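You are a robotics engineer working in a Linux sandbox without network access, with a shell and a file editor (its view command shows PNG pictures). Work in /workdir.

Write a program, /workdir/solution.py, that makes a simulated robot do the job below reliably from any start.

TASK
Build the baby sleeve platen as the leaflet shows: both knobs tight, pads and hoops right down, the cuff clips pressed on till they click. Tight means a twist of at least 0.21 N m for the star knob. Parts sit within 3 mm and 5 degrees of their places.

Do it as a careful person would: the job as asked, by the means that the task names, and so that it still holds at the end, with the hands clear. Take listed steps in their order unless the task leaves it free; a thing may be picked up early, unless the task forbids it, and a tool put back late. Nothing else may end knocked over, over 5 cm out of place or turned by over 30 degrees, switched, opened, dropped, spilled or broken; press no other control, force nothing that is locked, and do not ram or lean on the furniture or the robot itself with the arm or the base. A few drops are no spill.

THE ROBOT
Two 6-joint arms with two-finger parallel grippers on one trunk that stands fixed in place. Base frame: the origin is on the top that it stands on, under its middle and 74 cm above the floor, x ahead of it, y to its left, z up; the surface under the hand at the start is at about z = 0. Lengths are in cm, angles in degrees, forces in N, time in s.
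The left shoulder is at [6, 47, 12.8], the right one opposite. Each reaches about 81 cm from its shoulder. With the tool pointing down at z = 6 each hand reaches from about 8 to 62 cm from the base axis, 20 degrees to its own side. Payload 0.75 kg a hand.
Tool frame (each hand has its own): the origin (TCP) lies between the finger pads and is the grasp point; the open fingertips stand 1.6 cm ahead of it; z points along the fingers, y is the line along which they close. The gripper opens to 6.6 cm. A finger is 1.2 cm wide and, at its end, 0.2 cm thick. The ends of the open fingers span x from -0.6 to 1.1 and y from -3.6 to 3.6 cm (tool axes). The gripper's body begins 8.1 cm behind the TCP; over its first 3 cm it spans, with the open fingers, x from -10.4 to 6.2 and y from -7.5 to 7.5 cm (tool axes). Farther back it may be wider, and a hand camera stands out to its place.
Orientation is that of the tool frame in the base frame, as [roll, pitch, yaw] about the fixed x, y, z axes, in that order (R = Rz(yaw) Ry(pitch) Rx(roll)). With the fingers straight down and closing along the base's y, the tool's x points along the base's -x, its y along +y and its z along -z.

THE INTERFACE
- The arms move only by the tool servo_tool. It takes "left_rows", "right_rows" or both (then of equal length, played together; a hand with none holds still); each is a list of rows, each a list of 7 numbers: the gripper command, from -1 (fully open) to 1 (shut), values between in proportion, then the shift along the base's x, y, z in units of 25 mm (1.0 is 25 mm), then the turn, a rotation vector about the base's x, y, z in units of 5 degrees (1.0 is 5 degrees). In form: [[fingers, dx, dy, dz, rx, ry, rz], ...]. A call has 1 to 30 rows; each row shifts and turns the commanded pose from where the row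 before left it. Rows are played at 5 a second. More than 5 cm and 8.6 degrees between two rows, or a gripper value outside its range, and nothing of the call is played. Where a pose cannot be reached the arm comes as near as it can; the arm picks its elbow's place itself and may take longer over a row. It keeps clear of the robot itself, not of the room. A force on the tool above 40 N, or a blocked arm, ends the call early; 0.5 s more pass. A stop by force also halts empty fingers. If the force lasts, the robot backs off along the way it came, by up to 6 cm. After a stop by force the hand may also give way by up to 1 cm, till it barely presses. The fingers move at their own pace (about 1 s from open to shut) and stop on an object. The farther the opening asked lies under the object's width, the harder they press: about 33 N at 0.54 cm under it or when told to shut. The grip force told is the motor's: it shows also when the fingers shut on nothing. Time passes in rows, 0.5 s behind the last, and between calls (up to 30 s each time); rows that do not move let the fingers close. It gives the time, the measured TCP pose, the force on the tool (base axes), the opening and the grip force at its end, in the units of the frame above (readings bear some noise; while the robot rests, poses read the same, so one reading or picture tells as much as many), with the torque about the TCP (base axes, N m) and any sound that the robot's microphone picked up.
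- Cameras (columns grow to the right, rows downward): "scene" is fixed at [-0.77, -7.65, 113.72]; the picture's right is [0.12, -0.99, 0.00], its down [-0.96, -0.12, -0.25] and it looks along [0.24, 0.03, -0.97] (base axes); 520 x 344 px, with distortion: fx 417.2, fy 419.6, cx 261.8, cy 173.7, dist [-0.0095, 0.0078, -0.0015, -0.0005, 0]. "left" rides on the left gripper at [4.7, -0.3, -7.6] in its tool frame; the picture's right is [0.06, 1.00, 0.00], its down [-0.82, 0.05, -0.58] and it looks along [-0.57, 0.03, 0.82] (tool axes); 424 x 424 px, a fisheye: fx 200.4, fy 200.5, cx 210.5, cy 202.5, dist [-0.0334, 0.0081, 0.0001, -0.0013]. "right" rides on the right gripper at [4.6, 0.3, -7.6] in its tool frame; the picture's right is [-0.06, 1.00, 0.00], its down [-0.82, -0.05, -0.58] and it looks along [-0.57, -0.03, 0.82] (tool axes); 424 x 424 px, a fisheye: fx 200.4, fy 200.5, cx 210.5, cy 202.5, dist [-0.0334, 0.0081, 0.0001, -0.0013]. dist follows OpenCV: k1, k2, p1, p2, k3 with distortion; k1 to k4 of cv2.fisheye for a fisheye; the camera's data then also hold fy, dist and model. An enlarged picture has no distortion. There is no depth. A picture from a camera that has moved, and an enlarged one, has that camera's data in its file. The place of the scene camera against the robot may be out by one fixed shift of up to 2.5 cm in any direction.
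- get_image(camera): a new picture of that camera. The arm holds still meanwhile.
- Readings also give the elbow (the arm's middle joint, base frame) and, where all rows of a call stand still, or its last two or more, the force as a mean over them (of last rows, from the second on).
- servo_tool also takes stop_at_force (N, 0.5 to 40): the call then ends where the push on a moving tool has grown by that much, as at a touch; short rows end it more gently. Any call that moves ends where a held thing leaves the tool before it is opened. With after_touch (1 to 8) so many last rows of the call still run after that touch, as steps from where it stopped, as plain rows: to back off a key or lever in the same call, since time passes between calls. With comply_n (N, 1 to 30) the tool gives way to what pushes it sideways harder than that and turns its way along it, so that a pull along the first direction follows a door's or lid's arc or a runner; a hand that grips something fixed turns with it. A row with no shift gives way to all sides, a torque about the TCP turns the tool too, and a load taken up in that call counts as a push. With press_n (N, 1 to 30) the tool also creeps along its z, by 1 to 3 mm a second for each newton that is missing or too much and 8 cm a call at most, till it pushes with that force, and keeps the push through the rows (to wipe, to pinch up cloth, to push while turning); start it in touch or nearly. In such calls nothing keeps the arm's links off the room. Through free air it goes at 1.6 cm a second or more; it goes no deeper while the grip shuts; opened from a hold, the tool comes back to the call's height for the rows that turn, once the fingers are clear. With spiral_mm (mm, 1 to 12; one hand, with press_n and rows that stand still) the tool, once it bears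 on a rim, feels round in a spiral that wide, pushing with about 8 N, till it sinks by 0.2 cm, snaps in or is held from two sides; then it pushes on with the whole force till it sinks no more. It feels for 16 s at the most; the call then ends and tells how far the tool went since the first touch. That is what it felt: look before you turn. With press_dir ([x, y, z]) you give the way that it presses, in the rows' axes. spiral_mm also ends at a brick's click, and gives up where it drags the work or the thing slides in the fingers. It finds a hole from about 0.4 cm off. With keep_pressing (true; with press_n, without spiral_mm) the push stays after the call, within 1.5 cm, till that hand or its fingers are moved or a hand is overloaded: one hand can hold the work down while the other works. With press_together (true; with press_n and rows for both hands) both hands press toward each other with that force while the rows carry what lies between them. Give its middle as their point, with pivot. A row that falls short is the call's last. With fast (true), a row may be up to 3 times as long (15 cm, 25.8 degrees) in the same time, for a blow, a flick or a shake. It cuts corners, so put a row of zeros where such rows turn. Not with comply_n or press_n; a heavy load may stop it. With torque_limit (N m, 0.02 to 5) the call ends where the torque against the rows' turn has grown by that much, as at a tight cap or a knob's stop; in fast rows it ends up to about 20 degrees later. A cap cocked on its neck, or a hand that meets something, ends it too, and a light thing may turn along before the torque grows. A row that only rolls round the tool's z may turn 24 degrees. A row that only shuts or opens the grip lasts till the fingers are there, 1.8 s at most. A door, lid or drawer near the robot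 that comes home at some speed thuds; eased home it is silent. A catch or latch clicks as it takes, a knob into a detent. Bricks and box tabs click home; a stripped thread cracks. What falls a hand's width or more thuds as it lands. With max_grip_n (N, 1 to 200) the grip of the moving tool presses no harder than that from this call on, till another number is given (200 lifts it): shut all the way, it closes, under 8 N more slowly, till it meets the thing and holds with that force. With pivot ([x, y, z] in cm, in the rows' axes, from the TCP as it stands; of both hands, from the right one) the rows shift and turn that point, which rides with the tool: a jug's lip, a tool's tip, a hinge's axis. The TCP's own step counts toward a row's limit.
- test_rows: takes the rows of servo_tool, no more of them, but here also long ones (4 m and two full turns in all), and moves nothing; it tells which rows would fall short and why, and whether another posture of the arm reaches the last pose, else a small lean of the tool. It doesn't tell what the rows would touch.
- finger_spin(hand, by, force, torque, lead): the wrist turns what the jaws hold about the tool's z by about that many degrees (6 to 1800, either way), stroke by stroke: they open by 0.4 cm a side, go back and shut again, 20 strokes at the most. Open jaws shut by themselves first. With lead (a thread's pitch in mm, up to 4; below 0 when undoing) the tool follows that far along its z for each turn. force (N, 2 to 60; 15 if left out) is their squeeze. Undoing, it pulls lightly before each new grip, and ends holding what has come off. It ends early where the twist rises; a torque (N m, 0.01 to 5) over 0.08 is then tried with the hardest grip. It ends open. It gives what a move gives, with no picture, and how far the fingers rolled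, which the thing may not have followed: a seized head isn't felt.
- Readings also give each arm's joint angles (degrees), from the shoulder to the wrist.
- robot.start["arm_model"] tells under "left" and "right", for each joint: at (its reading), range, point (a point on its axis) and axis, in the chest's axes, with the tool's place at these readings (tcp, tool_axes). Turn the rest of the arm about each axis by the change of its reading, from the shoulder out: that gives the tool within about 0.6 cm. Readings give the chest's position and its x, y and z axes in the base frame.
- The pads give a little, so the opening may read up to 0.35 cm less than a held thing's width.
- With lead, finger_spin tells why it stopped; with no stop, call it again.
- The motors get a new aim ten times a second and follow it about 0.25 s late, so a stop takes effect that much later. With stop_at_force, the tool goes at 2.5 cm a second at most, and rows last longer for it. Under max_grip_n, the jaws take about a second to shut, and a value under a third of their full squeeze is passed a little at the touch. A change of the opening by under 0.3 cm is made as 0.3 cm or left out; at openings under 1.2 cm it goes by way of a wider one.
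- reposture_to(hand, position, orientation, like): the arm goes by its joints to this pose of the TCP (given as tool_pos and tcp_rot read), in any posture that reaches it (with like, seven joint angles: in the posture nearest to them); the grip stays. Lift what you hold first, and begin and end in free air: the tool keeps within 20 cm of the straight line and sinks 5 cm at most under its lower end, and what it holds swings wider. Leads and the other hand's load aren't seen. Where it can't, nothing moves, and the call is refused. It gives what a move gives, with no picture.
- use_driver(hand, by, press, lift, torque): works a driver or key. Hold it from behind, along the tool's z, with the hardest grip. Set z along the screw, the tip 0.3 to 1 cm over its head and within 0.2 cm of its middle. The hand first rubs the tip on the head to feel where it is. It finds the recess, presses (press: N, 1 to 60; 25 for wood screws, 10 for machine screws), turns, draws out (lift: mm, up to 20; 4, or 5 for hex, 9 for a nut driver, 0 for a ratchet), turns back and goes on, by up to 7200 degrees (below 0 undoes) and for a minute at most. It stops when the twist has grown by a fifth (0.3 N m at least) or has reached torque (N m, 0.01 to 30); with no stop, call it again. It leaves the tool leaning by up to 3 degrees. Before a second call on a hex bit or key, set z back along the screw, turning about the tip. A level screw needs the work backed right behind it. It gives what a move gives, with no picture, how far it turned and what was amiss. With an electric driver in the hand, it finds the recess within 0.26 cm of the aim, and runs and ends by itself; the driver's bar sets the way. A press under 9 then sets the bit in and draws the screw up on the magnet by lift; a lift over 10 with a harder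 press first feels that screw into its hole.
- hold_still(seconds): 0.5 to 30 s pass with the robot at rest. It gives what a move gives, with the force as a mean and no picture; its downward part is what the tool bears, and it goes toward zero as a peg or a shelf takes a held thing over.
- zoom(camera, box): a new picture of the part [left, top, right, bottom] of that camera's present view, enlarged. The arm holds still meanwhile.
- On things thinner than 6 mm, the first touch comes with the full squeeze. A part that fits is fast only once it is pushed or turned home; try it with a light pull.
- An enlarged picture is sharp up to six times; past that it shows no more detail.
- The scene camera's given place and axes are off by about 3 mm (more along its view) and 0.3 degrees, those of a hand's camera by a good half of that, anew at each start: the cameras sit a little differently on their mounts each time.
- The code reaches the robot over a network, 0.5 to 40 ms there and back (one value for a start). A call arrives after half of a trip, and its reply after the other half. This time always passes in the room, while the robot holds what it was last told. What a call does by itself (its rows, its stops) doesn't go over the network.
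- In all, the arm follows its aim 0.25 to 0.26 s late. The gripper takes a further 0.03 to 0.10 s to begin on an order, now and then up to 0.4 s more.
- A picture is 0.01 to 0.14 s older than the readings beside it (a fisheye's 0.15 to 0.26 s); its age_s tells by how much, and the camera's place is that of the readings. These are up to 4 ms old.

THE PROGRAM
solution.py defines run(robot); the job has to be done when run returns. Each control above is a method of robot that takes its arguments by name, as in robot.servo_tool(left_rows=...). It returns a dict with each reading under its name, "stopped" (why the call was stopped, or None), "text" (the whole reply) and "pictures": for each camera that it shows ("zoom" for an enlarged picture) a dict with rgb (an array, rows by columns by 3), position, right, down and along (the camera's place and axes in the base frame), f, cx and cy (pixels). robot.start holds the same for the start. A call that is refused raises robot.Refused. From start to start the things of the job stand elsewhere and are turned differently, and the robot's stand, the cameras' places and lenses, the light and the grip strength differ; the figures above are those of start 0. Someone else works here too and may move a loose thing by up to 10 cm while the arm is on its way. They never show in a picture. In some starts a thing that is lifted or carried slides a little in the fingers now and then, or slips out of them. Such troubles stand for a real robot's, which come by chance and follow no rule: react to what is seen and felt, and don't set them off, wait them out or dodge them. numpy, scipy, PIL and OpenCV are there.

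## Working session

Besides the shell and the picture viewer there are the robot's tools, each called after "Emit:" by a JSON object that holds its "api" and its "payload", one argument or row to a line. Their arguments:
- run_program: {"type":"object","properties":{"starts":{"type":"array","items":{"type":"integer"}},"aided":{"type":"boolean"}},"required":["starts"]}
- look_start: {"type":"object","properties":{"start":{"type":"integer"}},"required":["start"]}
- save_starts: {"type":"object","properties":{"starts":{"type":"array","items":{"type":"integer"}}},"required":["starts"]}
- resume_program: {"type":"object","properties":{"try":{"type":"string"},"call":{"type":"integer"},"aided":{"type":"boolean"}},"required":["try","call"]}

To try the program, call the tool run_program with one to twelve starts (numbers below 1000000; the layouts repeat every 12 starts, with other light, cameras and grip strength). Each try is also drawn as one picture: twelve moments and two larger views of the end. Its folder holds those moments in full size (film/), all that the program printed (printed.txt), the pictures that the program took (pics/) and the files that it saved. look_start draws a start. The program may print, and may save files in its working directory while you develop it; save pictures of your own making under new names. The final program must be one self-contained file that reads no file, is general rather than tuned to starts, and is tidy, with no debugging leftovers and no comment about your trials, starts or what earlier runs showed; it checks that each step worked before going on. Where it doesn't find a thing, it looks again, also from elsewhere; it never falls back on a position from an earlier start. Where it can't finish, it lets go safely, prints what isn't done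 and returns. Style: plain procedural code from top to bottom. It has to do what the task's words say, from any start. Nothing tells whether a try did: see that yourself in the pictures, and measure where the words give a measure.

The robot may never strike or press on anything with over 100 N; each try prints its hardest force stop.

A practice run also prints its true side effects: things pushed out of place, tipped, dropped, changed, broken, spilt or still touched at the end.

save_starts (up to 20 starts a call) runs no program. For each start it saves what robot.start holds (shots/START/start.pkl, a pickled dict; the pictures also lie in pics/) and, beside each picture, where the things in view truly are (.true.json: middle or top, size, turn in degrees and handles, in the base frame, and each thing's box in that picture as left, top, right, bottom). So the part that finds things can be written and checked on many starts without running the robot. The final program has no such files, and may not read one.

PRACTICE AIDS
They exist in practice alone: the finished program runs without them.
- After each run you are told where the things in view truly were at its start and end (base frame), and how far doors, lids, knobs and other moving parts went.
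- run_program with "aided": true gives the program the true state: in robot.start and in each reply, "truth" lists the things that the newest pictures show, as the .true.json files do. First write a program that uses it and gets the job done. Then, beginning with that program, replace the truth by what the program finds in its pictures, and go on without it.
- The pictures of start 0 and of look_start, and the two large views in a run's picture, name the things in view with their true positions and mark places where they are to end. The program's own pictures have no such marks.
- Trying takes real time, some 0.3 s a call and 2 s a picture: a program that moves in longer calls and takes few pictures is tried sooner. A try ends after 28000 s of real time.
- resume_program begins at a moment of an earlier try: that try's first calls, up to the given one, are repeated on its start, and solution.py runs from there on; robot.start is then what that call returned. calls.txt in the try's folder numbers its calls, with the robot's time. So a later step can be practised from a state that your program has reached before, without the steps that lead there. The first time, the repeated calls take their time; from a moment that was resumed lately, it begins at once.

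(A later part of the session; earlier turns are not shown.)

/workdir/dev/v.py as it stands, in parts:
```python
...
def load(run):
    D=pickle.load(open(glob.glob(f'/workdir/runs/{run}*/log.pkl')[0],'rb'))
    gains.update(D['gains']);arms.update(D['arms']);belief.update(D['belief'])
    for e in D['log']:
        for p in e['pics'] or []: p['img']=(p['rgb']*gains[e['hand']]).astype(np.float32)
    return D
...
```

View /workdir/runs/022_start5/film.png

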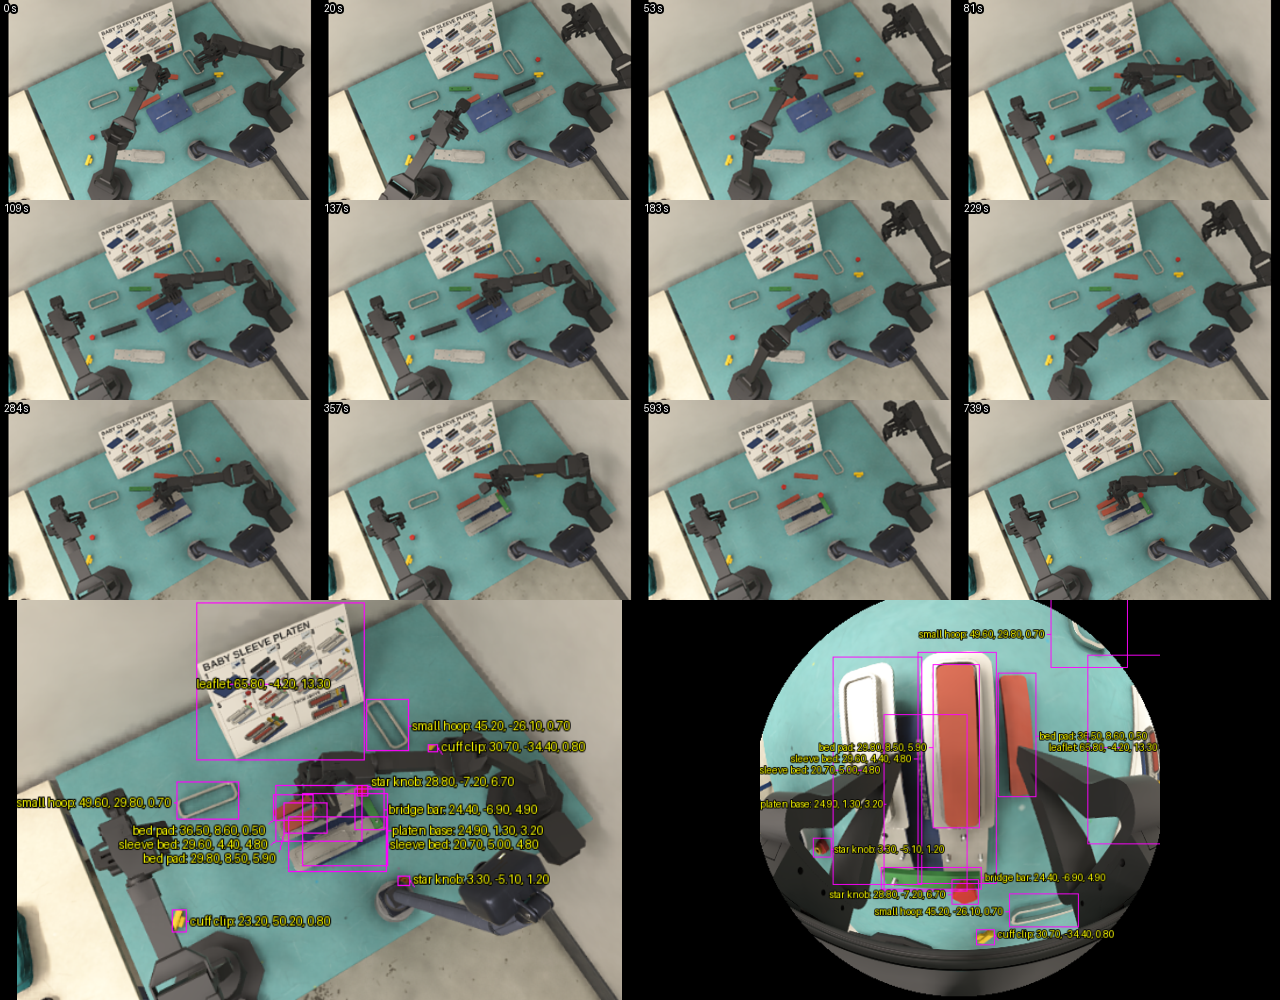

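```bash
cd /workdir; grep -n -e PLAN -e TROUBLE -e state -e NOW -e moved runs/022*/printed.txt | cut -c1-420
```

```text
108:PLAN riser right True [  2.4  -0.    2.6   0.  180.    0. ] [0.25 4.5  1.  ]
177:  state [[0.0, 0.04, 4.42], [0.0, 0.02, 4.41]] [ 0.1 -0.1  0.2]
182:  state [[-0.04, 0.11, 3.94], [-0.04, 0.12, 3.93]] [ 0.2 -0.1 -0. ]
203:  state [[-0.02, 0.1, 4.59], [-0.02, 0.12, 4.61]] [ 0.1  0.2 -0.1]
208:  state [[0.08, -0.03, 3.08], [0.08, -0.02, 3.05]] [-0.1 -0.3 -0.1]
215:  state [[0.12, 0.01, -0.01], [0.12, 0.01, -0.02]] [ 0.1 -0.  -0. ]
223:  state [[0.02, 0.0, 0.01], [0.02, -0.01, -0.06]] [ 0.1 -0.7  0.2]
225:PLAN riser left True [  1.6   0.    2.6 180.    0.    0. ] [ 0.25 -4.5   1.  ]
270:  state [[0.05, 0.1, 5.13], [0.08, 0.08, 4.5]] [ 0.1 -5.7  0.1]
290:  state [[-0.02, -0.1, 4.41], [-0.02, -0.08, 4.43]] [-0.2  0.2 -0.2]
295:  state [[0.07, 0.04, 2.94], [0.07, 0.04, 2.97]] [-0.2  0.3 -0. ]
302:  state [[-0.0, 0.02, -0.04], [-0.0, 0.02, -0.04]] [-0.2  0.1  0. ]
310:  state [[0.03, 0.03, -0.02], [0.03, 0.03, -0.01]] [-0.4  0.1  0. ]
312:PLAN bed left True [ -0.6  -0.    2.2   0.  180.    0. ] [-3.35 -4.5   4.  ]
355:  state [[0.07, -0.09, 1.56], [0.07, -0.1, 1.54]] [-0.3 -0.2  0.1]
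360:  state [[0.07, 0.08, 0.09], [0.07, 0.07, 0.06]] [ 0.4 -0.3  0. ]
368:  state [[-0.06, 0.06, -0.01], [-0.06, 0.04, -0.05]] [ 0.2 -0.3  0.2]
370:PLAN bed right True [  -0.2   -0.     2.2   -0.  -165.    -0. ] [-3.35  4.5   4.  ]
413:  state [[0.13, 0.01, 1.58], [0.13, -0.01, 1.52]] [ 0.1 -0.5  0.2]
421:  state [[0.0, 0.02, 0.49], [0.0, 0.04, 0.32]] [-0.1 -1.5 -0.2]
444:  state [[-0.05, 0.07, 1.68], [-0.05, 0.07, 1.64]] [ 0.1 -0.4  0. ]
450:  state [[0.03, 0.04, 0.13], [0.03, 0.03, 0.09]] [ 0.  -0.4  0.1]
458:  state [[0.02, 0.01, -0.02], [0.02, -0.0, -0.05]] [-0.4 -0.2  0.2]
460:PLAN bar left True [  0.1   0.    2.  178.5   0.  -23.5] [8.25 0.   4.4 ]
504:  state [[0.02, -0.09, 1.0], [0.02, -0.08, 1.0]] [ 0.2  0.  -0.1]
509:  state [[0.04, 0.01, -0.02], [0.04, 0.02, 0.01]] [ 0.7  0.2 -0.1]
517:  state [[0.01, -0.01, -0.16], [0.01, 0.01, -0.04]] [ 0.3  0.8 -0.2]
519:PLAN knob right True [  0.    0.    2.6 180.    0.    0. ] [8.25 4.5  5.4 ]
562:  state [[-0.1, 0.07, 0.67]] [ 0.1 -0.7 -0.4]
563:   NOW {'stopped': None} ['fingers rolled: 808.0', 'strokes: 7'] [([0.9, 1.2, 1.2], [-0.02, 0.03, 0.03], 6.55)]
564:   moved [ -0.01   0.02  -1.56   0.6    2.12 -65.95] [-0.12  0.03  1.61]
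566:   NOW {'stopped': None} ['fingers rolled: 660.0', 'strokes: 5'] [([0.7, 0.2, -0.9], [0.0, -0.04, 0.0], 6.55)]
567:   moved [  -0.18   -0.68    0.01   -0.16    2.12 -126.26] [ 0.56 -0.14  1.63]
569:   NOW {'stopped': 'the twist at the wrist rose to the torque asked for'} ['fingers rolled: 79.0', 'strokes: 3', 'stopped: the twist at the wrist rose to the torque asked for'] [([-0.6, 0.3, 0.2], [0.04, 0.0, -0.03], 4.0)]
570:   moved [ 0.24  0.54 -0.   -2.18 -1.07 82.07] [0.03 0.09 1.62]
572:   NOW {'stopped': 'the twist at the wrist rose to the torque asked for'} ['fingers rolled: 51.0', 'strokes: 2', 'stopped: the twist at the wrist rose to the torque asked for'] [([4.3, 5.9, -4.7], [0.21, -0.03, -0.03], 3.83)]
573:   moved [ 0.01  0.24  0.    0.41 -0.44 -1.98] [-0.21  0.11  1.62]
584:PLAN knob left False [  0.    0.    2.6 180.    0.    0. ] [44.  8.  0.]
623:PLAN knob right False [ -0.7  -0.    2.5   0.  155.    0. ] [ 28. -44.   0.]
658:PLAN knob right True [   0.    -0.     2.6  105.8 -145.6   -0. ] [ 8.25 -4.5   5.4 ]
701:  state [[0.04, 0.24, 1.04]] [-2.1 -0.1  1.3]
702:   NOW {'stopped': 'the grip shut on nothing'} ['fingers rolled: 130.0', 'strokes: 2', 'stopped: the grip shut on nothing'] [([-1.3, 1.8, -0.9], [0.05, 0.06, 0.0], 1.51)]
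703:   moved [-1.54 -0.06  0.3  -3.22  0.75 51.73] [-1.52 -0.51  3.75]
705:   NOW {'stopped': 'the grip shut on nothing'} ['fingers rolled: 180.0', 'strokes: 2', 'stopped: the grip shut on nothing'] [([-0.2, -1.5, -0.8], [0.0, 0.0, 0.01], 0.0)]
706:   moved [ 0.08 -0.22 -0.3  -0.13 -0.35  0.29] [-1.37 -0.69  3.45]
708:   NOW {'stopped': 'the jaws are shut, and hold nothing'} ['fingers rolled: 0.0', 'strokes: 0', 'stopped: the jaws are shut, and hold nothing'] [([-0.8, -1.1, 0.2], [-0.03, 0.03, 0.02], 0.0)]
709:   moved [-0.01  0.   -0.02 -0.    0.   -0.  ] [-1.38 -0.7   3.43]
711:   NOW {'stopped': 'the jaws are shut, and hold nothing'} ['fingers rolled: 0.0', 'strokes: 0', 'stopped: the jaws are shut, and hold nothing'] [([-0.2, -0.4, 0.1], [0.04, 0.0, -0.01], 0.0)]
712:   moved [-0.    0.   -0.01 -0.12  0.07  0.  ] [-1.38 -0.7   3.42]
722:PLAN pad right True [ -0.8   0.    1.9 178.5  -0.   23.5] [-7.75  4.5   5.  ]
764:  state [[-0.05, 0.09, 0.27], [-0.05, 0.1, 0.25]] [ 0.1 -0.1 -0.1]
772:  state [[-0.28, 0.09, 0.35], [-0.28, 0.06, 0.5]] [0.1 0.7 0.1]
```

```bash
cd /workdir; sed -n 519,722p runs/022*/printed.txt | grep -v -e travel -e surprise -e orient | awk '/\[rec/{printf " #%s", $2; next}{printf "\n%s", $0}' | sed -e 's/  */ /g' -e 's/\[ /[/g' -e 's/ \]/]/g' -e 's/ None$//' | cut -c1-170; grep -n finger_spin runs/022*/calls.txt; ls runs/022*/ ; ls runs/022*/pics | wc -l
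```

```text
PLAN knob right True [0. 0. 2.6 180. 0. 0.] [8.25 4.5 5.4] #123
 measure knob [0.02 0. 0.03 0.06 0.1 -1.66] 0.68 100 #124
 steered [-0.05 -0.13 -0.05] [-0.2 -0. -0.4] #125
 measure knob [0.04 0.01 0.06 0.76 -0.25 72.45] 0.73 110 #126
 steered [-0.01 0.04 0.06] [-0.1 -0.3 0.1] #127
 measure knob [0.01 0. 0.03 0.12 -1.16 72.2] 0.81 121 #128
 at grasp [-0.01 0.09 -0.15 -1.22 0.4 -0.55]
 width 2.78 33.0
 load knob [0.02 -0.03 0.08 -0.66 0.92 0.19] 0.84 104 [1.39 1.12 0.66] 1 #129
 grip vs hold [0.04 -0.01 -0.07 -0.48 2.18 -0.39]
 view (array([0., 0.]), np.float64(0.05)) #130
 load knob [0.02 -0. -0.02 -0.12 -0.54 0.11] 0.83 103 [1.14 0.84 0.66] 1 #131 #132
 support [-0.01 -0.03 0.08 -0.12 -0.09 -0.03] 0.67 128 [0.01 0.01 0.03 0.18 0.18 0.1]
 steered [0.01 0.06 -0.03] [-0.1 -0. 0.3]
 load knob [0.01 -0. -0. -0.17 -0.43 -0.09] 0.87 108 [1.19 0.84 0.68] 1 #133 #134
 support [-0.02 -0.04 0.02 -0.02 -0.07 -0.03] 0.7 117 [0.02 0.01 0.03 0.16 0.21 0.1]
 steered [0.03 0.03 -0.02] [-0.1 -0.1 -0.]
 lower [0.07 0.13 -0.04 -0.07 -0.06 -0.24] [0.2, 1.0, 0.3]
 load knob [-0. 0. -0.01 0.07 0.59 0.12] 0.89 110 [1.27 0.95 0.71] 0 #135
 state [[-0.1, 0.07, 0.67]] [0.1 -0.7 -0.4]
 NOW {'stopped': None} ['fingers rolled: 808.0', 'strokes: 7'] [([0.9, 1.2, 1.2], [-0.02, 0.03, 0.03], 6.55)]
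 moved [-0.01 0.02 -1.56 0.6 2.12 -65.95] [-0.12 0.03 1.61] #136
 NOW {'stopped': None} ['fingers rolled: 660.0', 'strokes: 5'] [([0.7, 0.2, -0.9], [0.0, -0.04, 0.0], 6.55)]
 moved [-0.18 -0.68 0.01 -0.16 2.12 -126.26] [0.56 -0.14 1.63] #137
 NOW {'stopped': 'the twist at the wrist rose to the torque asked for'} ['fingers rolled: 79.0', 'strokes: 3', 'stopped: the twist at the wrist rose to the torque asked f
 moved [0.24 0.54 -0. -2.18 -1.07 82.07] [0.03 0.09 1.62] #138
 NOW {'stopped': 'the twist at the wrist rose to the torque asked for'} ['fingers rolled: 51.0', 'strokes: 2', 'stopped: the twist at the wrist rose to the torque asked f
 moved [0.01 0.24 0. 0.41 -0.44 -1.98] [-0.21 0.11 1.62] #139 #140 #141
 support [-0.1 -0.2 0.01 -0.01 0.01 -1.31] 0.2 22 [0.03 0.03 0.06 0.29 0.3 0.24] #142
 inspect knob 0.1 14
 plan knob False [50.] 0
 plan knob True [28.5] 0
PLAN knob left False [0. 0. 2.6 180. 0. 0.] [44. 8. 0.] #143
 measure knob [-0.05 -0.06 -0.07 -0.27 -0.08 10.49] 0.61 90 #144
 steered [-0.04 0.04 -0.14] [0.3 0.1 -0.2] #145
 measure knob [-0.01 -0.02 -0.1 -0.1 0.16 70.91] 0.75 112 #146
 steered [0.04 -0.04 -0.05] [-0.3 0. -0.3] #147
 measure knob [-0.03 -0.06 -0.09 0.29 -0.07 71.36] 0.79 119 #148
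 at grasp [0.18 0.05 0.11 -0.62 -0.53 0.06]
 width 2.78 33.0
 load knob [0.09 0.01 -0.16 -0.1 1.07 -0.07] 0.88 109 [1.31 1.09 0.63] 1 #149
 grip vs hold [-0.01 -0. -0.05 0.71 1.22 -0.02] #150
 load knob [-0.03 -0.01 0.05 0.04 1.01 0.04] 0.79 49 [2.03 1.33 0.99] 1 #151
 steered [-0.05 0. 0.03] [-0.2 0. 0.2]
 lower [-0.01 -0.09 0.72 -0.32 -0.12 -0.09] [-0.4, 0.7, 0.1]
 lower [-0.05 -0.06 0.25 -0.33 -0.12 -0.11] [-2.5, 0.9, 4.0]
 lower [-0.05 -0.06 0.25 -0.19 -0.07 -0.22] [-3.3, 1.6, 1.5]
 lower [-0.02 -0.07 0.24 -0.23 -0.16 -0.21] [-1.4, 0.7, 8.6]
 lower [-0.01 -0.08 0.24 -0.28 -0.25 -0.21] [-3.1, 2.7, 4.5]
 plan knob False [50.] 0
 plan knob True [17.1] 0
PLAN knob right False [-0.7 -0. 2.5 0. 155. 0.] [28. -44. 0.] #152
 measure knob [0.05 0.17 -0.23 -0.1 0.23 1.02] 0.89 123 #153
 steered [-0.06 0.07 -0.05] [0.1 0.5 0.3] #154
 measure knob [0.02 0.08 -0.04 0.53 -0.54 72.37] 0.88 135 #155
 steered [0.01 0.02 0.07] [0. -0. -0.] #156
 measure knob [0.02 0.04 -0.02 0.36 -0.15 0.55] 0.76 120 #157
 at grasp [-0. 0.1 0.18 0.07 0.32 -0.51]
 width 2.7 32.4
 load knob [-0.34 0.01 -0.28 0.4 -1.91 0.55] 0.96 115 [0.66 0.62 0.94] 1 #158
 grip vs hold [-0.28 -0.01 -0.14 0.47 -1.99 -0.04] #159
 load knob [0.03 0. 0.02 -0.13 -0.81 0.37] 0.83 48 [1.29 1.39 1.31] 1 #160
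 steered [-0.02 0.02 0.11] [-0. -0.1 0.]
 lower [0.08 0.04 0.3 0.22 -0. -0.23] [0.4, 0.9, 1.5]
 lower [0.04 0.02 0.01 -0.03 -0.13 -0.06] [0.9, -1.1, 1.0]
 plan knob False [3.4] 0
PLAN knob right True [0. -0. 2.6 105.8 -145.6 -0.] [8.25 -4.5 5.4] #161
 measure knob [-0. 0.05 -0.04 -0.16 0.14 -7.19] 0.67 97 #162
 steered [0. 0.01 -0.05] [-0.2 0.1 -0.] #163
 measure knob [-0.01 -0. 0.03 -0.27 -0.1 -0.38] 0.83 137 #164
 steered [0.04 0.06 -0.1] [0. -0.2 -0.1] #165
 measure knob [-0. -0.01 0.01 -0.29 -0.07 -0.73] 0.89 144 #166
 at grasp [0.02 0. 0.05 -0.2 -0.12 0.35]
 width 2.78 32.4
 load knob [-0.1 -0.03 -0.26 -0.25 3.18 -0.35] 0.88 106 [1.55 0.88 0.75] 1 #167
 grip vs hold [0.04 -0.02 -0.21 -0.35 2.98 0.01]
 view (array([0., 0.]), np.float64(0.05)) #168
 load knob [0.01 0. -0.03 -0.19 0.35 0.07] 0.88 98 [1.52 1.31 0.78] 1 #169 #170
 support [-0.56 -0.18 -0.04 -0.07 -0.56 -1.66] 0.87 191 [0.01 0.01 0.04 0.15 0.13 0.08]
 steered [-0.05 -0.01 -0.] [0.2 -0.1 -0.1]
 load knob [-0. -0. 0. -0.12 0.05 -0.15] 0.85 102 [1.27 1.17 0.76] 1 #171 #172
 support [-0.14 0.02 -0.01 -0.07 0.04 0.13] 0.81 140 [0.01 0.01 0.04 0.18 0.16 0.09]
 steered [0.14 0.08 0.17] [0.5 -0.5 -0.1]
 lower [-0. 0.12 0.4 0.79 -0.22 -0.17] [0.5, 0.1, 1.2]
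 lower [-0. 0.15 0.38 0.58 -0.17 0.02] [-1.4, -3.1, 9.2]
 load knob [-0.2 -0.01 0.06 0.87 2.52 -1.32] 0.84 101 [0.94 0.96 0.89] 1 #173
 state [[0.04, 0.24, 1.04]] [-2.1 -0.1 1.3]
 NOW {'stopped': 'the grip shut on nothing'} ['fingers rolled: 130.0', 'strokes: 2', 'stopped: the grip shut on nothing'] [([-1.3, 1.8, -0.9], [0.05, 0.06, 0.0], 1.51)]
 moved [-1.54 -0.06 0.3 -3.22 0.75 51.73] [-1.52 -0.51 3.75] #174
 NOW {'stopped': 'the grip shut on nothing'} ['fingers rolled: 180.0', 'strokes: 2', 'stopped: the grip shut on nothing'] [([-0.2, -1.5, -0.8], [0.0, 0.0, 0.01], 0.0)]
 moved [0.08 -0.22 -0.3 -0.13 -0.35 0.29] [-1.37 -0.69 3.45] #175
 NOW {'stopped': 'the jaws are shut, and hold nothing'} ['fingers rolled: 0.0', 'strokes: 0', 'stopped: the jaws are shut, and hold nothing'] [([-0.8, -1.1, 0.2], [-0.03,
 moved [-0.01 0. -0.02 -0. 0. -0.] [-1.38 -0.7 3.43] #176
 NOW {'stopped': 'the jaws are shut, and hold nothing'} ['fingers rolled: 0.0', 'strokes: 0', 'stopped: the jaws are shut, and hold nothing'] [([-0.2, -0.4, 0.1], [0.04, 
 moved [-0. 0. -0.01 -0.12 0.07 0.] [-1.38 -0.7 3.42] #177 #178 #179
 support [-0.06 -0.04 0.06 -0.02 -0.01 -0.06] 0.57 128 [0.02 0.01 0.04 0.19 0.2 0.1] #180
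 inspect knob 0.02 3
 plan pad False [50. 50. 7.7 8.8] 2
PLAN pad right True [-0.8 0. 1.9 178.5 -0. 23.5] [-7.75 4.5 5.]
502:502 434.3 s finger_spin
505:505 501.3 s finger_spin
508:508 531.7 s finger_spin
511:511 547.9 s finger_spin
616:616 674.0 s finger_spin
619:619 694.8 s finger_spin
622:622 696.9 s finger_spin
625:625 698.9 s finger_spin
calls.txt
film
film.png
log.pkl
pics
printed.txt
solution.py
726
```

```bash
cd /workdir; python3 dev/v.py 022 s0.9 c4 raw 135:01 136 137 138 139 173:1 174:0
```

```text
(no output)
```

View /workdir/m.png

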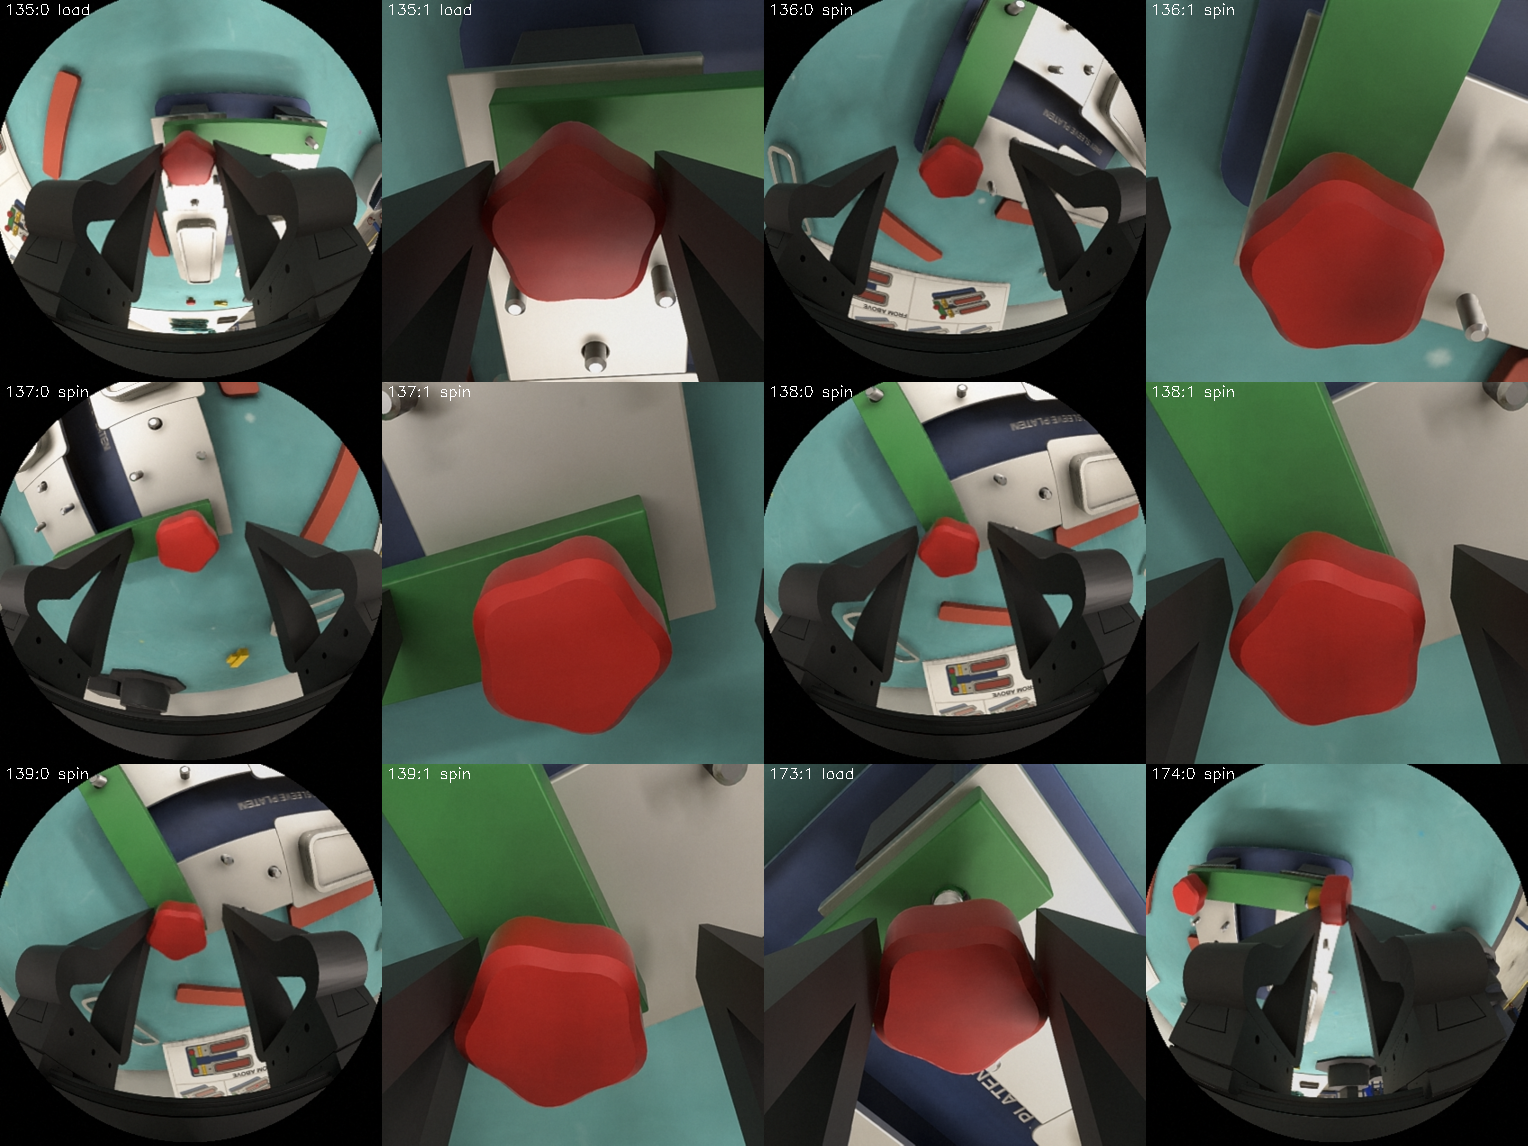

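```bash
cd /workdir; python3 - <<'E'
import json
d=json.load(open('shots/5/pics/000_scene.true.json')) if __import__('os').path.exists('shots/5/pics/000_scene.true.json') else None
print(str(d)[:2500])
import pickle
s=pickle.load(open('shots/5/start.pkl','rb'))
print(s['arm_model']['left']['range'])
E
ls shots/5 shots/5/*; python3 dev/v.py 022 s1.1 c3 186 187:0123 
```

```text
{'time_s': 0.0, 'things': [{'name': 'platen base', 'centre': [25.5, 1.7, 3.2], 'size': [21.5, 15.0, 6.4], 'yaw': -90.0, 'tilt': 0, 'foot_top_z': [0.0, 6.4], 'box': [237, 160, 316, 228]}, {'name': 'bed riser', 'centre': [30.7, 29.5, 1.5], 'size': [19.0, 2.8, 3.0], 'yaw': -100.0, 'tilt': 0, 'foot_top_z': [0.0, 3.0], 'box': [159, 205, 221, 237]}, {'name': 'sleeve bed', 'centre': [12.8, 26.9, 0.8], 'size': [26.2, 6.4, 1.6], 'yaw': 57.0, 'tilt': 0, 'foot_top_z': [0.0, 1.6], 'box': [185, 256, 269, 281]}, {'name': 'bed pad', 'centre': [36.5, 8.6, 0.5], 'size': [14.0, 3.0, 0.9], 'yaw': -89.0, 'tilt': 0, 'foot_top_z': [0.0, 0.9], 'box': [224, 161, 261, 189]}, {'name': 'small hoop', 'centre': [49.6, 29.8, 0.7], 'size': [16.8, 5.8, 1.3], 'yaw': 84.0, 'tilt': 0, 'foot_top_z': [0.0, 1.3], 'box': [137, 156, 190, 188]}, {'name': 'bed riser', 'centre': [29.6, -20.3, 1.5], 'size': [19.0, 2.8, 3.0], 'yaw': -96.0, 'tilt': 0, 'foot_top_z': [0.0, 3.0], 'box': [300, 134, 357, 166]}, {'name': 'sleeve bed', 'centre': [20.0, -24.3, 0.8], 'size': [26.2, 6.4, 1.6], 'yaw': -92.0, 'tilt': 0, 'foot_top_z': [0.0, 1.6], 'box': [315, 146, 392, 194]}, {'name': 'bed pad', 'centre': [45.2, -7.7, 0.5], 'size': [14.0, 3.0, 0.9], 'yaw': 55.0, 'tilt': 0, 'foot_top_z': [0.0, 0.9], 'box': [258, 126, 292, 138]}, {'name': 'small hoop', 'centre': [45.2, -26.1, 0.7], 'size': [16.8, 5.8, 1.3], 'yaw': 179.0, 'tilt': 0, 'foot_top_z': [0.0, 1.3],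 'box': [300, 85, 336, 129]}, {'name': 'bridge bar', 'centre': [45.6, 8.9, 0.5], 'size': [2.4, 12.4, 1.0], 'yaw': -29.0, 'tilt': 0, 'foot_top_z': [0.0, 1.0], 'box': [207, 149, 242, 157]}, {'name': 'cuff clip', 'centre': [23.2, 50.2, 0.8], 'size': [1.6, 5.2, 2.8], 'yaw': -135.0, 'tilt': 90, 'foot_top_z': [0.0, 1.6], 'box': [131, 266, 145, 285]}, {'name': 'star knob', 'centre': [33.2, 43.9, 1.2], 'size': [2.9, 2.9, 2.3], 'yaw': -3.0, 'tilt': 0, 'foot_top_z': [0.0, 2.3], 'box': [139, 232, 149, 241]}, {'name': 'cuff clip', 'centre': [30.7, -34.4, 0.8], 'size': [1.6, 5.2, 2.8], 'yaw': 153.0, 'tilt': 90, 'foot_top_z': [0.0, 1.6], 'box': [353, 124, 370, 133]}, {'name': 'star knob', 'centre': [39.1, -39.4, 1.2], 'size': [2.9, 2.9, 2.3], 'yaw': 10.0, 'tilt': 0, 'foot_top_z': [0.0, 2.3]}, {'name': 'leaflet', 'centre': [65.8, -4.2, 13.3], 'size': [42.0, 19.3, 26.5], 'yaw': -92.0, 'tilt': 0, 'foot_top_z': [0.0, 26.5], 'box': [154, 2, 298, 137]}]}
[[-175.0, 175.0], [-104.0, 70.0], [0.0, 0.0], [2.0, 178.0], [-175.0, 175.0], [-105.0, 126.0], [-175.0, 175.0]]
shots/5/start.pkl

shots/5:
pics
start.pkl

shots/5/pics:
000_left.json
000_left.png
000_left.true.json
000_right.json
000_right.png
000_right.true.json
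000_scene.json
000_scene.png
000_scene.true.json
```

View /workdir/m.png

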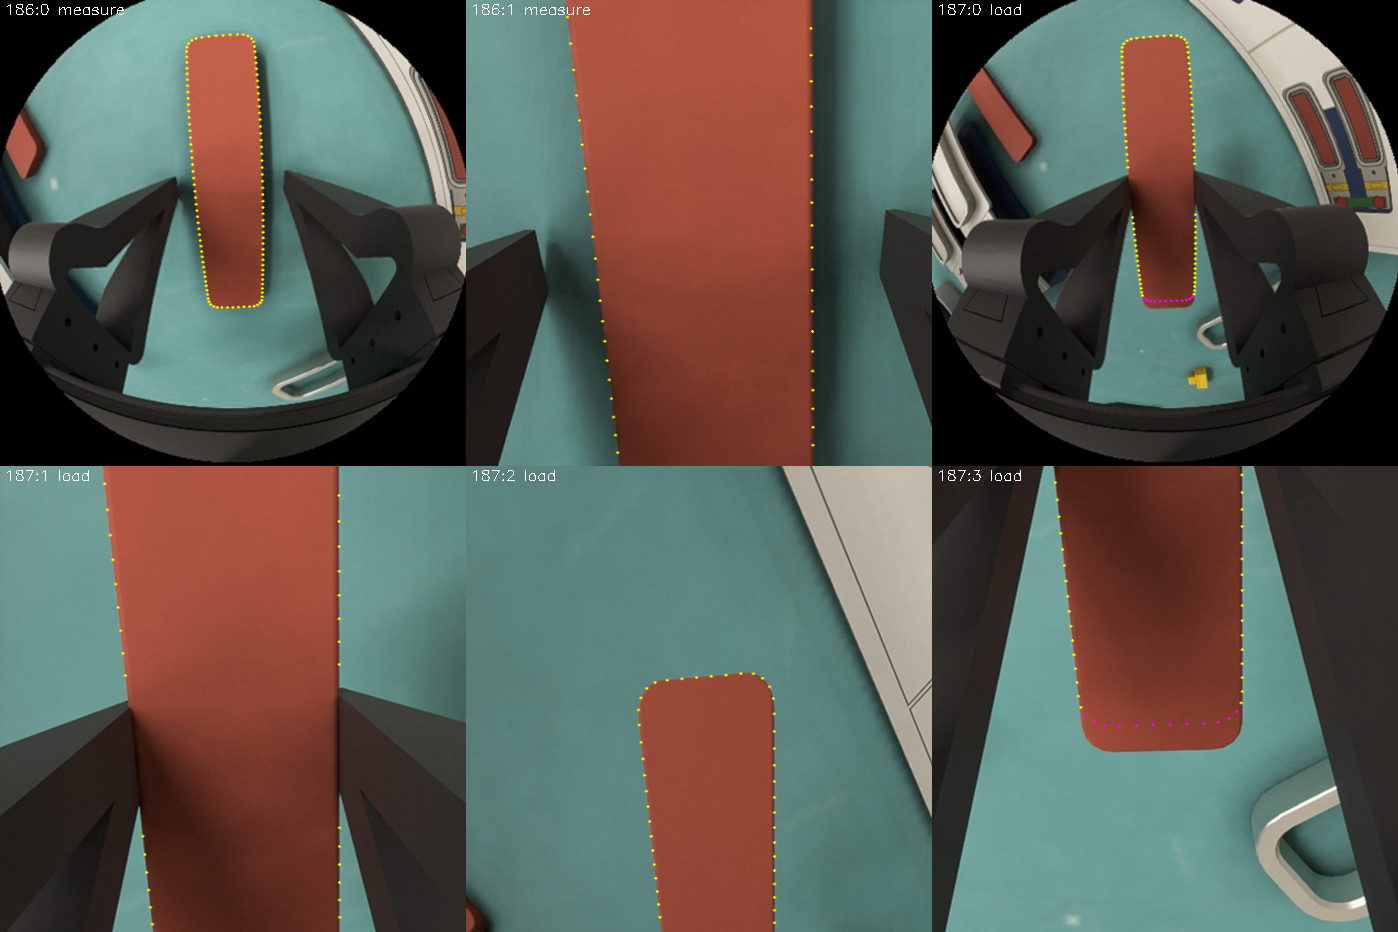

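```bash
cd /workdir; cat dev/gl.py; sed -n 1,60p dev/g_parts.py; python3 dev/v.py 022 s1.1 c4 126:1 128:1 155:1 157:1 158:1 166:1 173:1 123:1
```

```text
import pickle,sys,glob
_src=''.join(open(f).read() for f in sorted(glob.glob('/workdir/src/[0-9]*.py')))
exec(compile(_src,'/workdir/dev/_all.py','exec'))
open('/workdir/dev/_all.py','w').write(_src)
if 'SHAPES' not in globals(): SHAPES={}
from scipy.optimize import least_squares
np.set_printoptions(suppress=True,precision=2,linewidth=200)
def load(run):
    L=pickle.load(open(f'/workdir/runs/{run}/log.pkl','rb'))
    o={};g={}
    for e in L:
        if e[0]!='pic': continue
        if e[2] not in g: g[e[2]]=white_gains(e[3]['rgb'])
        o[e[1]]=dict(balanced(e[3],g[e[2]]),st=e[4],cam=e[2])
    return o
def group(pics,name,fish=True):
    return [p for n,p in pics.items() if n.startswith(name+'_') or (fish and n==name)]
def draw(p,shapes,T,sc=1.5,blockers=(),im=None,reach=.1):
    if im is None: im=cv2.resize(p['rgb'][:,:,::-1],None,fx=sc,fy=sc,interpolation=cv2.INTER_CUBIC)
    solids=np.concatenate([p['robot'],np.reshape(blockers,(-1,6,4))]+[placed(SHAPES[k]['solids'],T@S,-.03) for k,S in shapes])
    for k,S in shapes:
        i,pt,uv,n=seen_edges(p,SHAPES[k]['edges'],T@S,solids)
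        i,f,n,s,ok=match_edges(p,SHAPES[k]['edges'],SHAPES[k]['colour'],T@S,solids,reach)
        good=ok&(np.linalg.norm(f-uv,axis=1)<np.hypot(.8,.035*s))
        for u,g in zip(uv,good):
            cv2.circle(im,(int(((u[0]+.5)*sc-.5)*16),int(((u[1]+.5)*sc-.5)*16)),14,(0,255,255) if g else (255,0,255),-1,cv2.LINE_AA,4)
    return im
def sheet(ims,cols,name='/workdir/m.png'):
    H=max(i.shape[0] for i in ims);W=max(i.shape[1] for i in ims)
    m=np.zeros((H*((len(ims)+cols-1)//cols),W*cols,3),np.uint8)
    for k,i in enumerate(ims): m[k//cols*H:][:i.shape[0],k%cols*W:k%cols*W+i.shape[1]]=i
    cv2.imwrite(name,m)
def bundle(kind,make,par,free,groups,reaches,spread=(1,1,1,3,3,3),verbose=True):
    """groups: [T,pics,Tprior]; make(par)->edges with constant count"""
    par=dict(par)
    for reach in reaches:
        SHAPES[kind]['edges']=E=make(par);obs=[]
        for gi,g in enumerate(groups):
            for p in g[1]:
                i,f,n,s,ok=match_edges(p,E,SHAPES[kind]['colour'],g[0],placed(SHAPES[kind]['solids'],g[0],-.03),reach)
                if ok.any(): obs.append((gi,p,i[ok],f[ok],n[ok],np.hypot(.25,max(.006,reach/8)*s[ok])))
        nf=len(free);D=[]
        for k in free:
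            E2=make({**par,k:par[k]+1e-5})
            if len(E2)!=len(E): E2=2*E-make({**par,k:par[k]-1e-5})
            D.append((E2-E)/1e-5)
        def res(x):
            E2=E+sum(x[i]*D[i] for i in range(nf))
            Ts=[moved(g[0],x[nf+6*i:][:6]) for i,g in enumerate(groups)]
            o=[np.sum((project(p,apply(Ts[gi],E2[i,:3]))-f)*n,1)/sg for gi,p,i,f,n,sg in obs]
            return np.concatenate(o+[x[:nf]/.3]+[gap(T,g[2])/spread for T,g in zip(Ts,groups)])
        sol=least_squares(res,np.zeros(nf+6*len(groups)),loss='cauchy',max_nfev=12,diff_step=None,x_scale=.1)
        for i,k in enumerate(free): par[k]+=sol.x[i]
        for i,g in enumerate(groups): g[0]=moved(g[0],sol.x[nf+6*i:][:6])
    sd=np.sqrt(np.diag(np.linalg.pinv(sol.jac.T@sol.jac)))
    if verbose: print(' '.join('%s=%.3f(%.3f)'%(k,par[k],sd[i]) for i,k in enumerate(free)),'med',np.median(abs(sol.fun)).round(2))
    SHAPES[kind]['edges']=make(par)
    return par
def scaled(E,**kw): return E
from gl import *
p6=load('006_start0');I=np.eye(4)
def go(kind,colour,solids,make,par,free,T0,names,coarse=(1.5,1,.6,.3,.15),fine=(.2,.12,.08,.05),spread=(1,1,1,3,3,3),G=None):
    SHAPES[kind]=dict(colour=colour,edges=make(par),solids=np.array(solids))
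    if G is None:
      G=[]
      for n in names:
        T,C,sh,c=fit_pose(group(p6,n),[(kind,I)],T0,spread,reaches=coarse)
        G.append([T,group(p6,n,False),T0])
    par.update(bundle(kind,make,par,free,G,fine,spread))
    print('  ',*[gap(T0,g[0]) for g in G])
    return G
def W(T): return moved(pose(0,0,0),np.array([.1,-.7,.2,0,0,0]))@moved(T,np.array([0,0,0,-1.3,-1.2,.4]))
ims=[]
def bed(q):
    t=q['t']
    head=oblong(-13.1,q['sh'],3.2,q['r1'],q['r0'])
    out=np.vstack([[[13.1,-q['nw']],[13.1,q['nw']],[q['sh']+1e-3,q['nw']]],head,[[q['sh']+1e-3,-q['nw']]]])
    e=[loop(out,t,FACE),circle(q['h1'],0,t,q['r']),circle(q['h2'],0,t,q['r'])]
    if 'px' in q:
        e+=[circle(q['px'],s*q['py'],q['pz'],q['pr']) for s in(1,-1)]
        e+=[loop(oblong(q['a0'],q['a1'],q['ay'],q['ar']),q['az'],DETAIL),loop(oblong(q['b0'],q['b1'],q['by'],q['br'])[::-1],q['az'],DETAIL)]
    return np.vstack(e)
par=dict(t=.4,sh=4.3,r1=.52,r0=1.53,nw=2.6,h1=11.6,h2=5.25,r=.367)
G=go('bed','metal',[block(-11.5,3,-1.5,1.5,0,.7)],bed,par,['sh','h1','h2','r'],W(pose(18.5,25.5,0,-81)),['bedA','bedB','bedC','bedD'])

par.update(px=7.9,py=1.8,pz=1.6,pr=.14,a0=-11.9,a1=3.1,ay=2.0,ar=1.0,az=1.58,b0=-11.56,b1=2.76,by=1.665,br=.7)
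go('bed','metal',[block(-11.5,3,-1.5,1.5,0,.7)],bed,par,'px py pz pr a0 a1 ay ar az b0 b1 by br'.split(),G[0][2],None,fine=(.08,.05,.04),G=G)
ims+=[draw(G[i][1][j],[('bed',I)],G[i][0],1,reach=.05) for i,j in((0,1),(2,2),(3,1))]
def hoop(q):
    return np.vstack([loop(oblong(-q['ox'],q['ox'],q['hw'],q['r']),1.3,FACE),loop(oblong(-q['ix'],q['ix'],q['iy'],q['ir'])[::-1],q['iz'],FACE)])
G=go('hoop','metal',[block(-1,1,-1,1,-1,-.9)],hoop,dict(ox=8.4,hw=2.9,r=1.9,ix=7.6,iy=2.1,ir=1.06,iz=1.15),['r','ix','iy','ir'],W(pose(44.4,30.7,0,171)),['hoopA'])
def clip(q):
    return np.vstack([prism(oblong(-.8,.8,2.6),0,q['b']),prism(oblong(-q['tx'],q['tx'],q['ty']),q['b'],q['top'])[:],circle(0,q['hy'],0,q['r'],face=DOWN),circle(0,-q['hy'],0,q['r'],face=DOWN)])
sol=[block(-.8,.8,-2.6,2.6,0,1.75),block(-.36,.36,-1.15,1.15,1,2.7)]
def lying(x,y,yaw): return pose(x,y,.8,yaw,90)@pose(0,0,-1.4)
par=dict(b=1.8,tx=.4,ty=1.2,top=2.8,hy=1.8,r=.29)
G=go('clip','yellow',sol,clip,par,['b','tx','ty','top','hy','r'],W(lying(34.6,42.1,188)),['clipA','clipB','clipC','clipD'],spread=(1,1,1,2,2,2))
ims+=[draw(g[1][0],[('clip',I)],g[0],1,reach=.05) for g in G[1:]]
def star(q,less=0):
    a=np.arange(40)*np.pi/20;r=q['r']+q['a']*np.cos(5*a)-less
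    return np.c_[r*np.cos(a),r*np.sin(a)]
def knob(q):
    return np.vstack([prism(star(q),q['z0'],q['z1']),loop(star(q,q['c']),2.3,OUTLINE),uprights(ring(0,0,q['h'],16),.05,.8,POST),circle(0,0,0,q['h'],POST,DOWN)])
par=dict(r=1.4,a=.1,z0=.9,z1=2.15,c=.15,h=.7)
SHAPES['knob']=dict(colour='red',edges=knob(par),solids=np.array([block(-.9,.9,-.9,.9,.95,2.2)]))
best=max((fit_pose(group(p6,'knobA'),[('knob',I)],W(pose(46.5,46.5,0,y)),(1,1,.5,1,1,20),reaches=(1,.6,.3,.15,.08))[2],y) for y in range(0,72,12));print(best)
G=go('knob','red',SHAPES['knob']['solids'],knob,par,['r','a','z0','z1','c','h'],W(pose(46.5,46.5,0,best[1])),['knobA','knobB'],spread=(1,1,.4,1,1,20))
ims+=[draw(g[1][0],[('knob',I)],g[0],1,reach=.05) for g in G]
sheet(ims,4)
```

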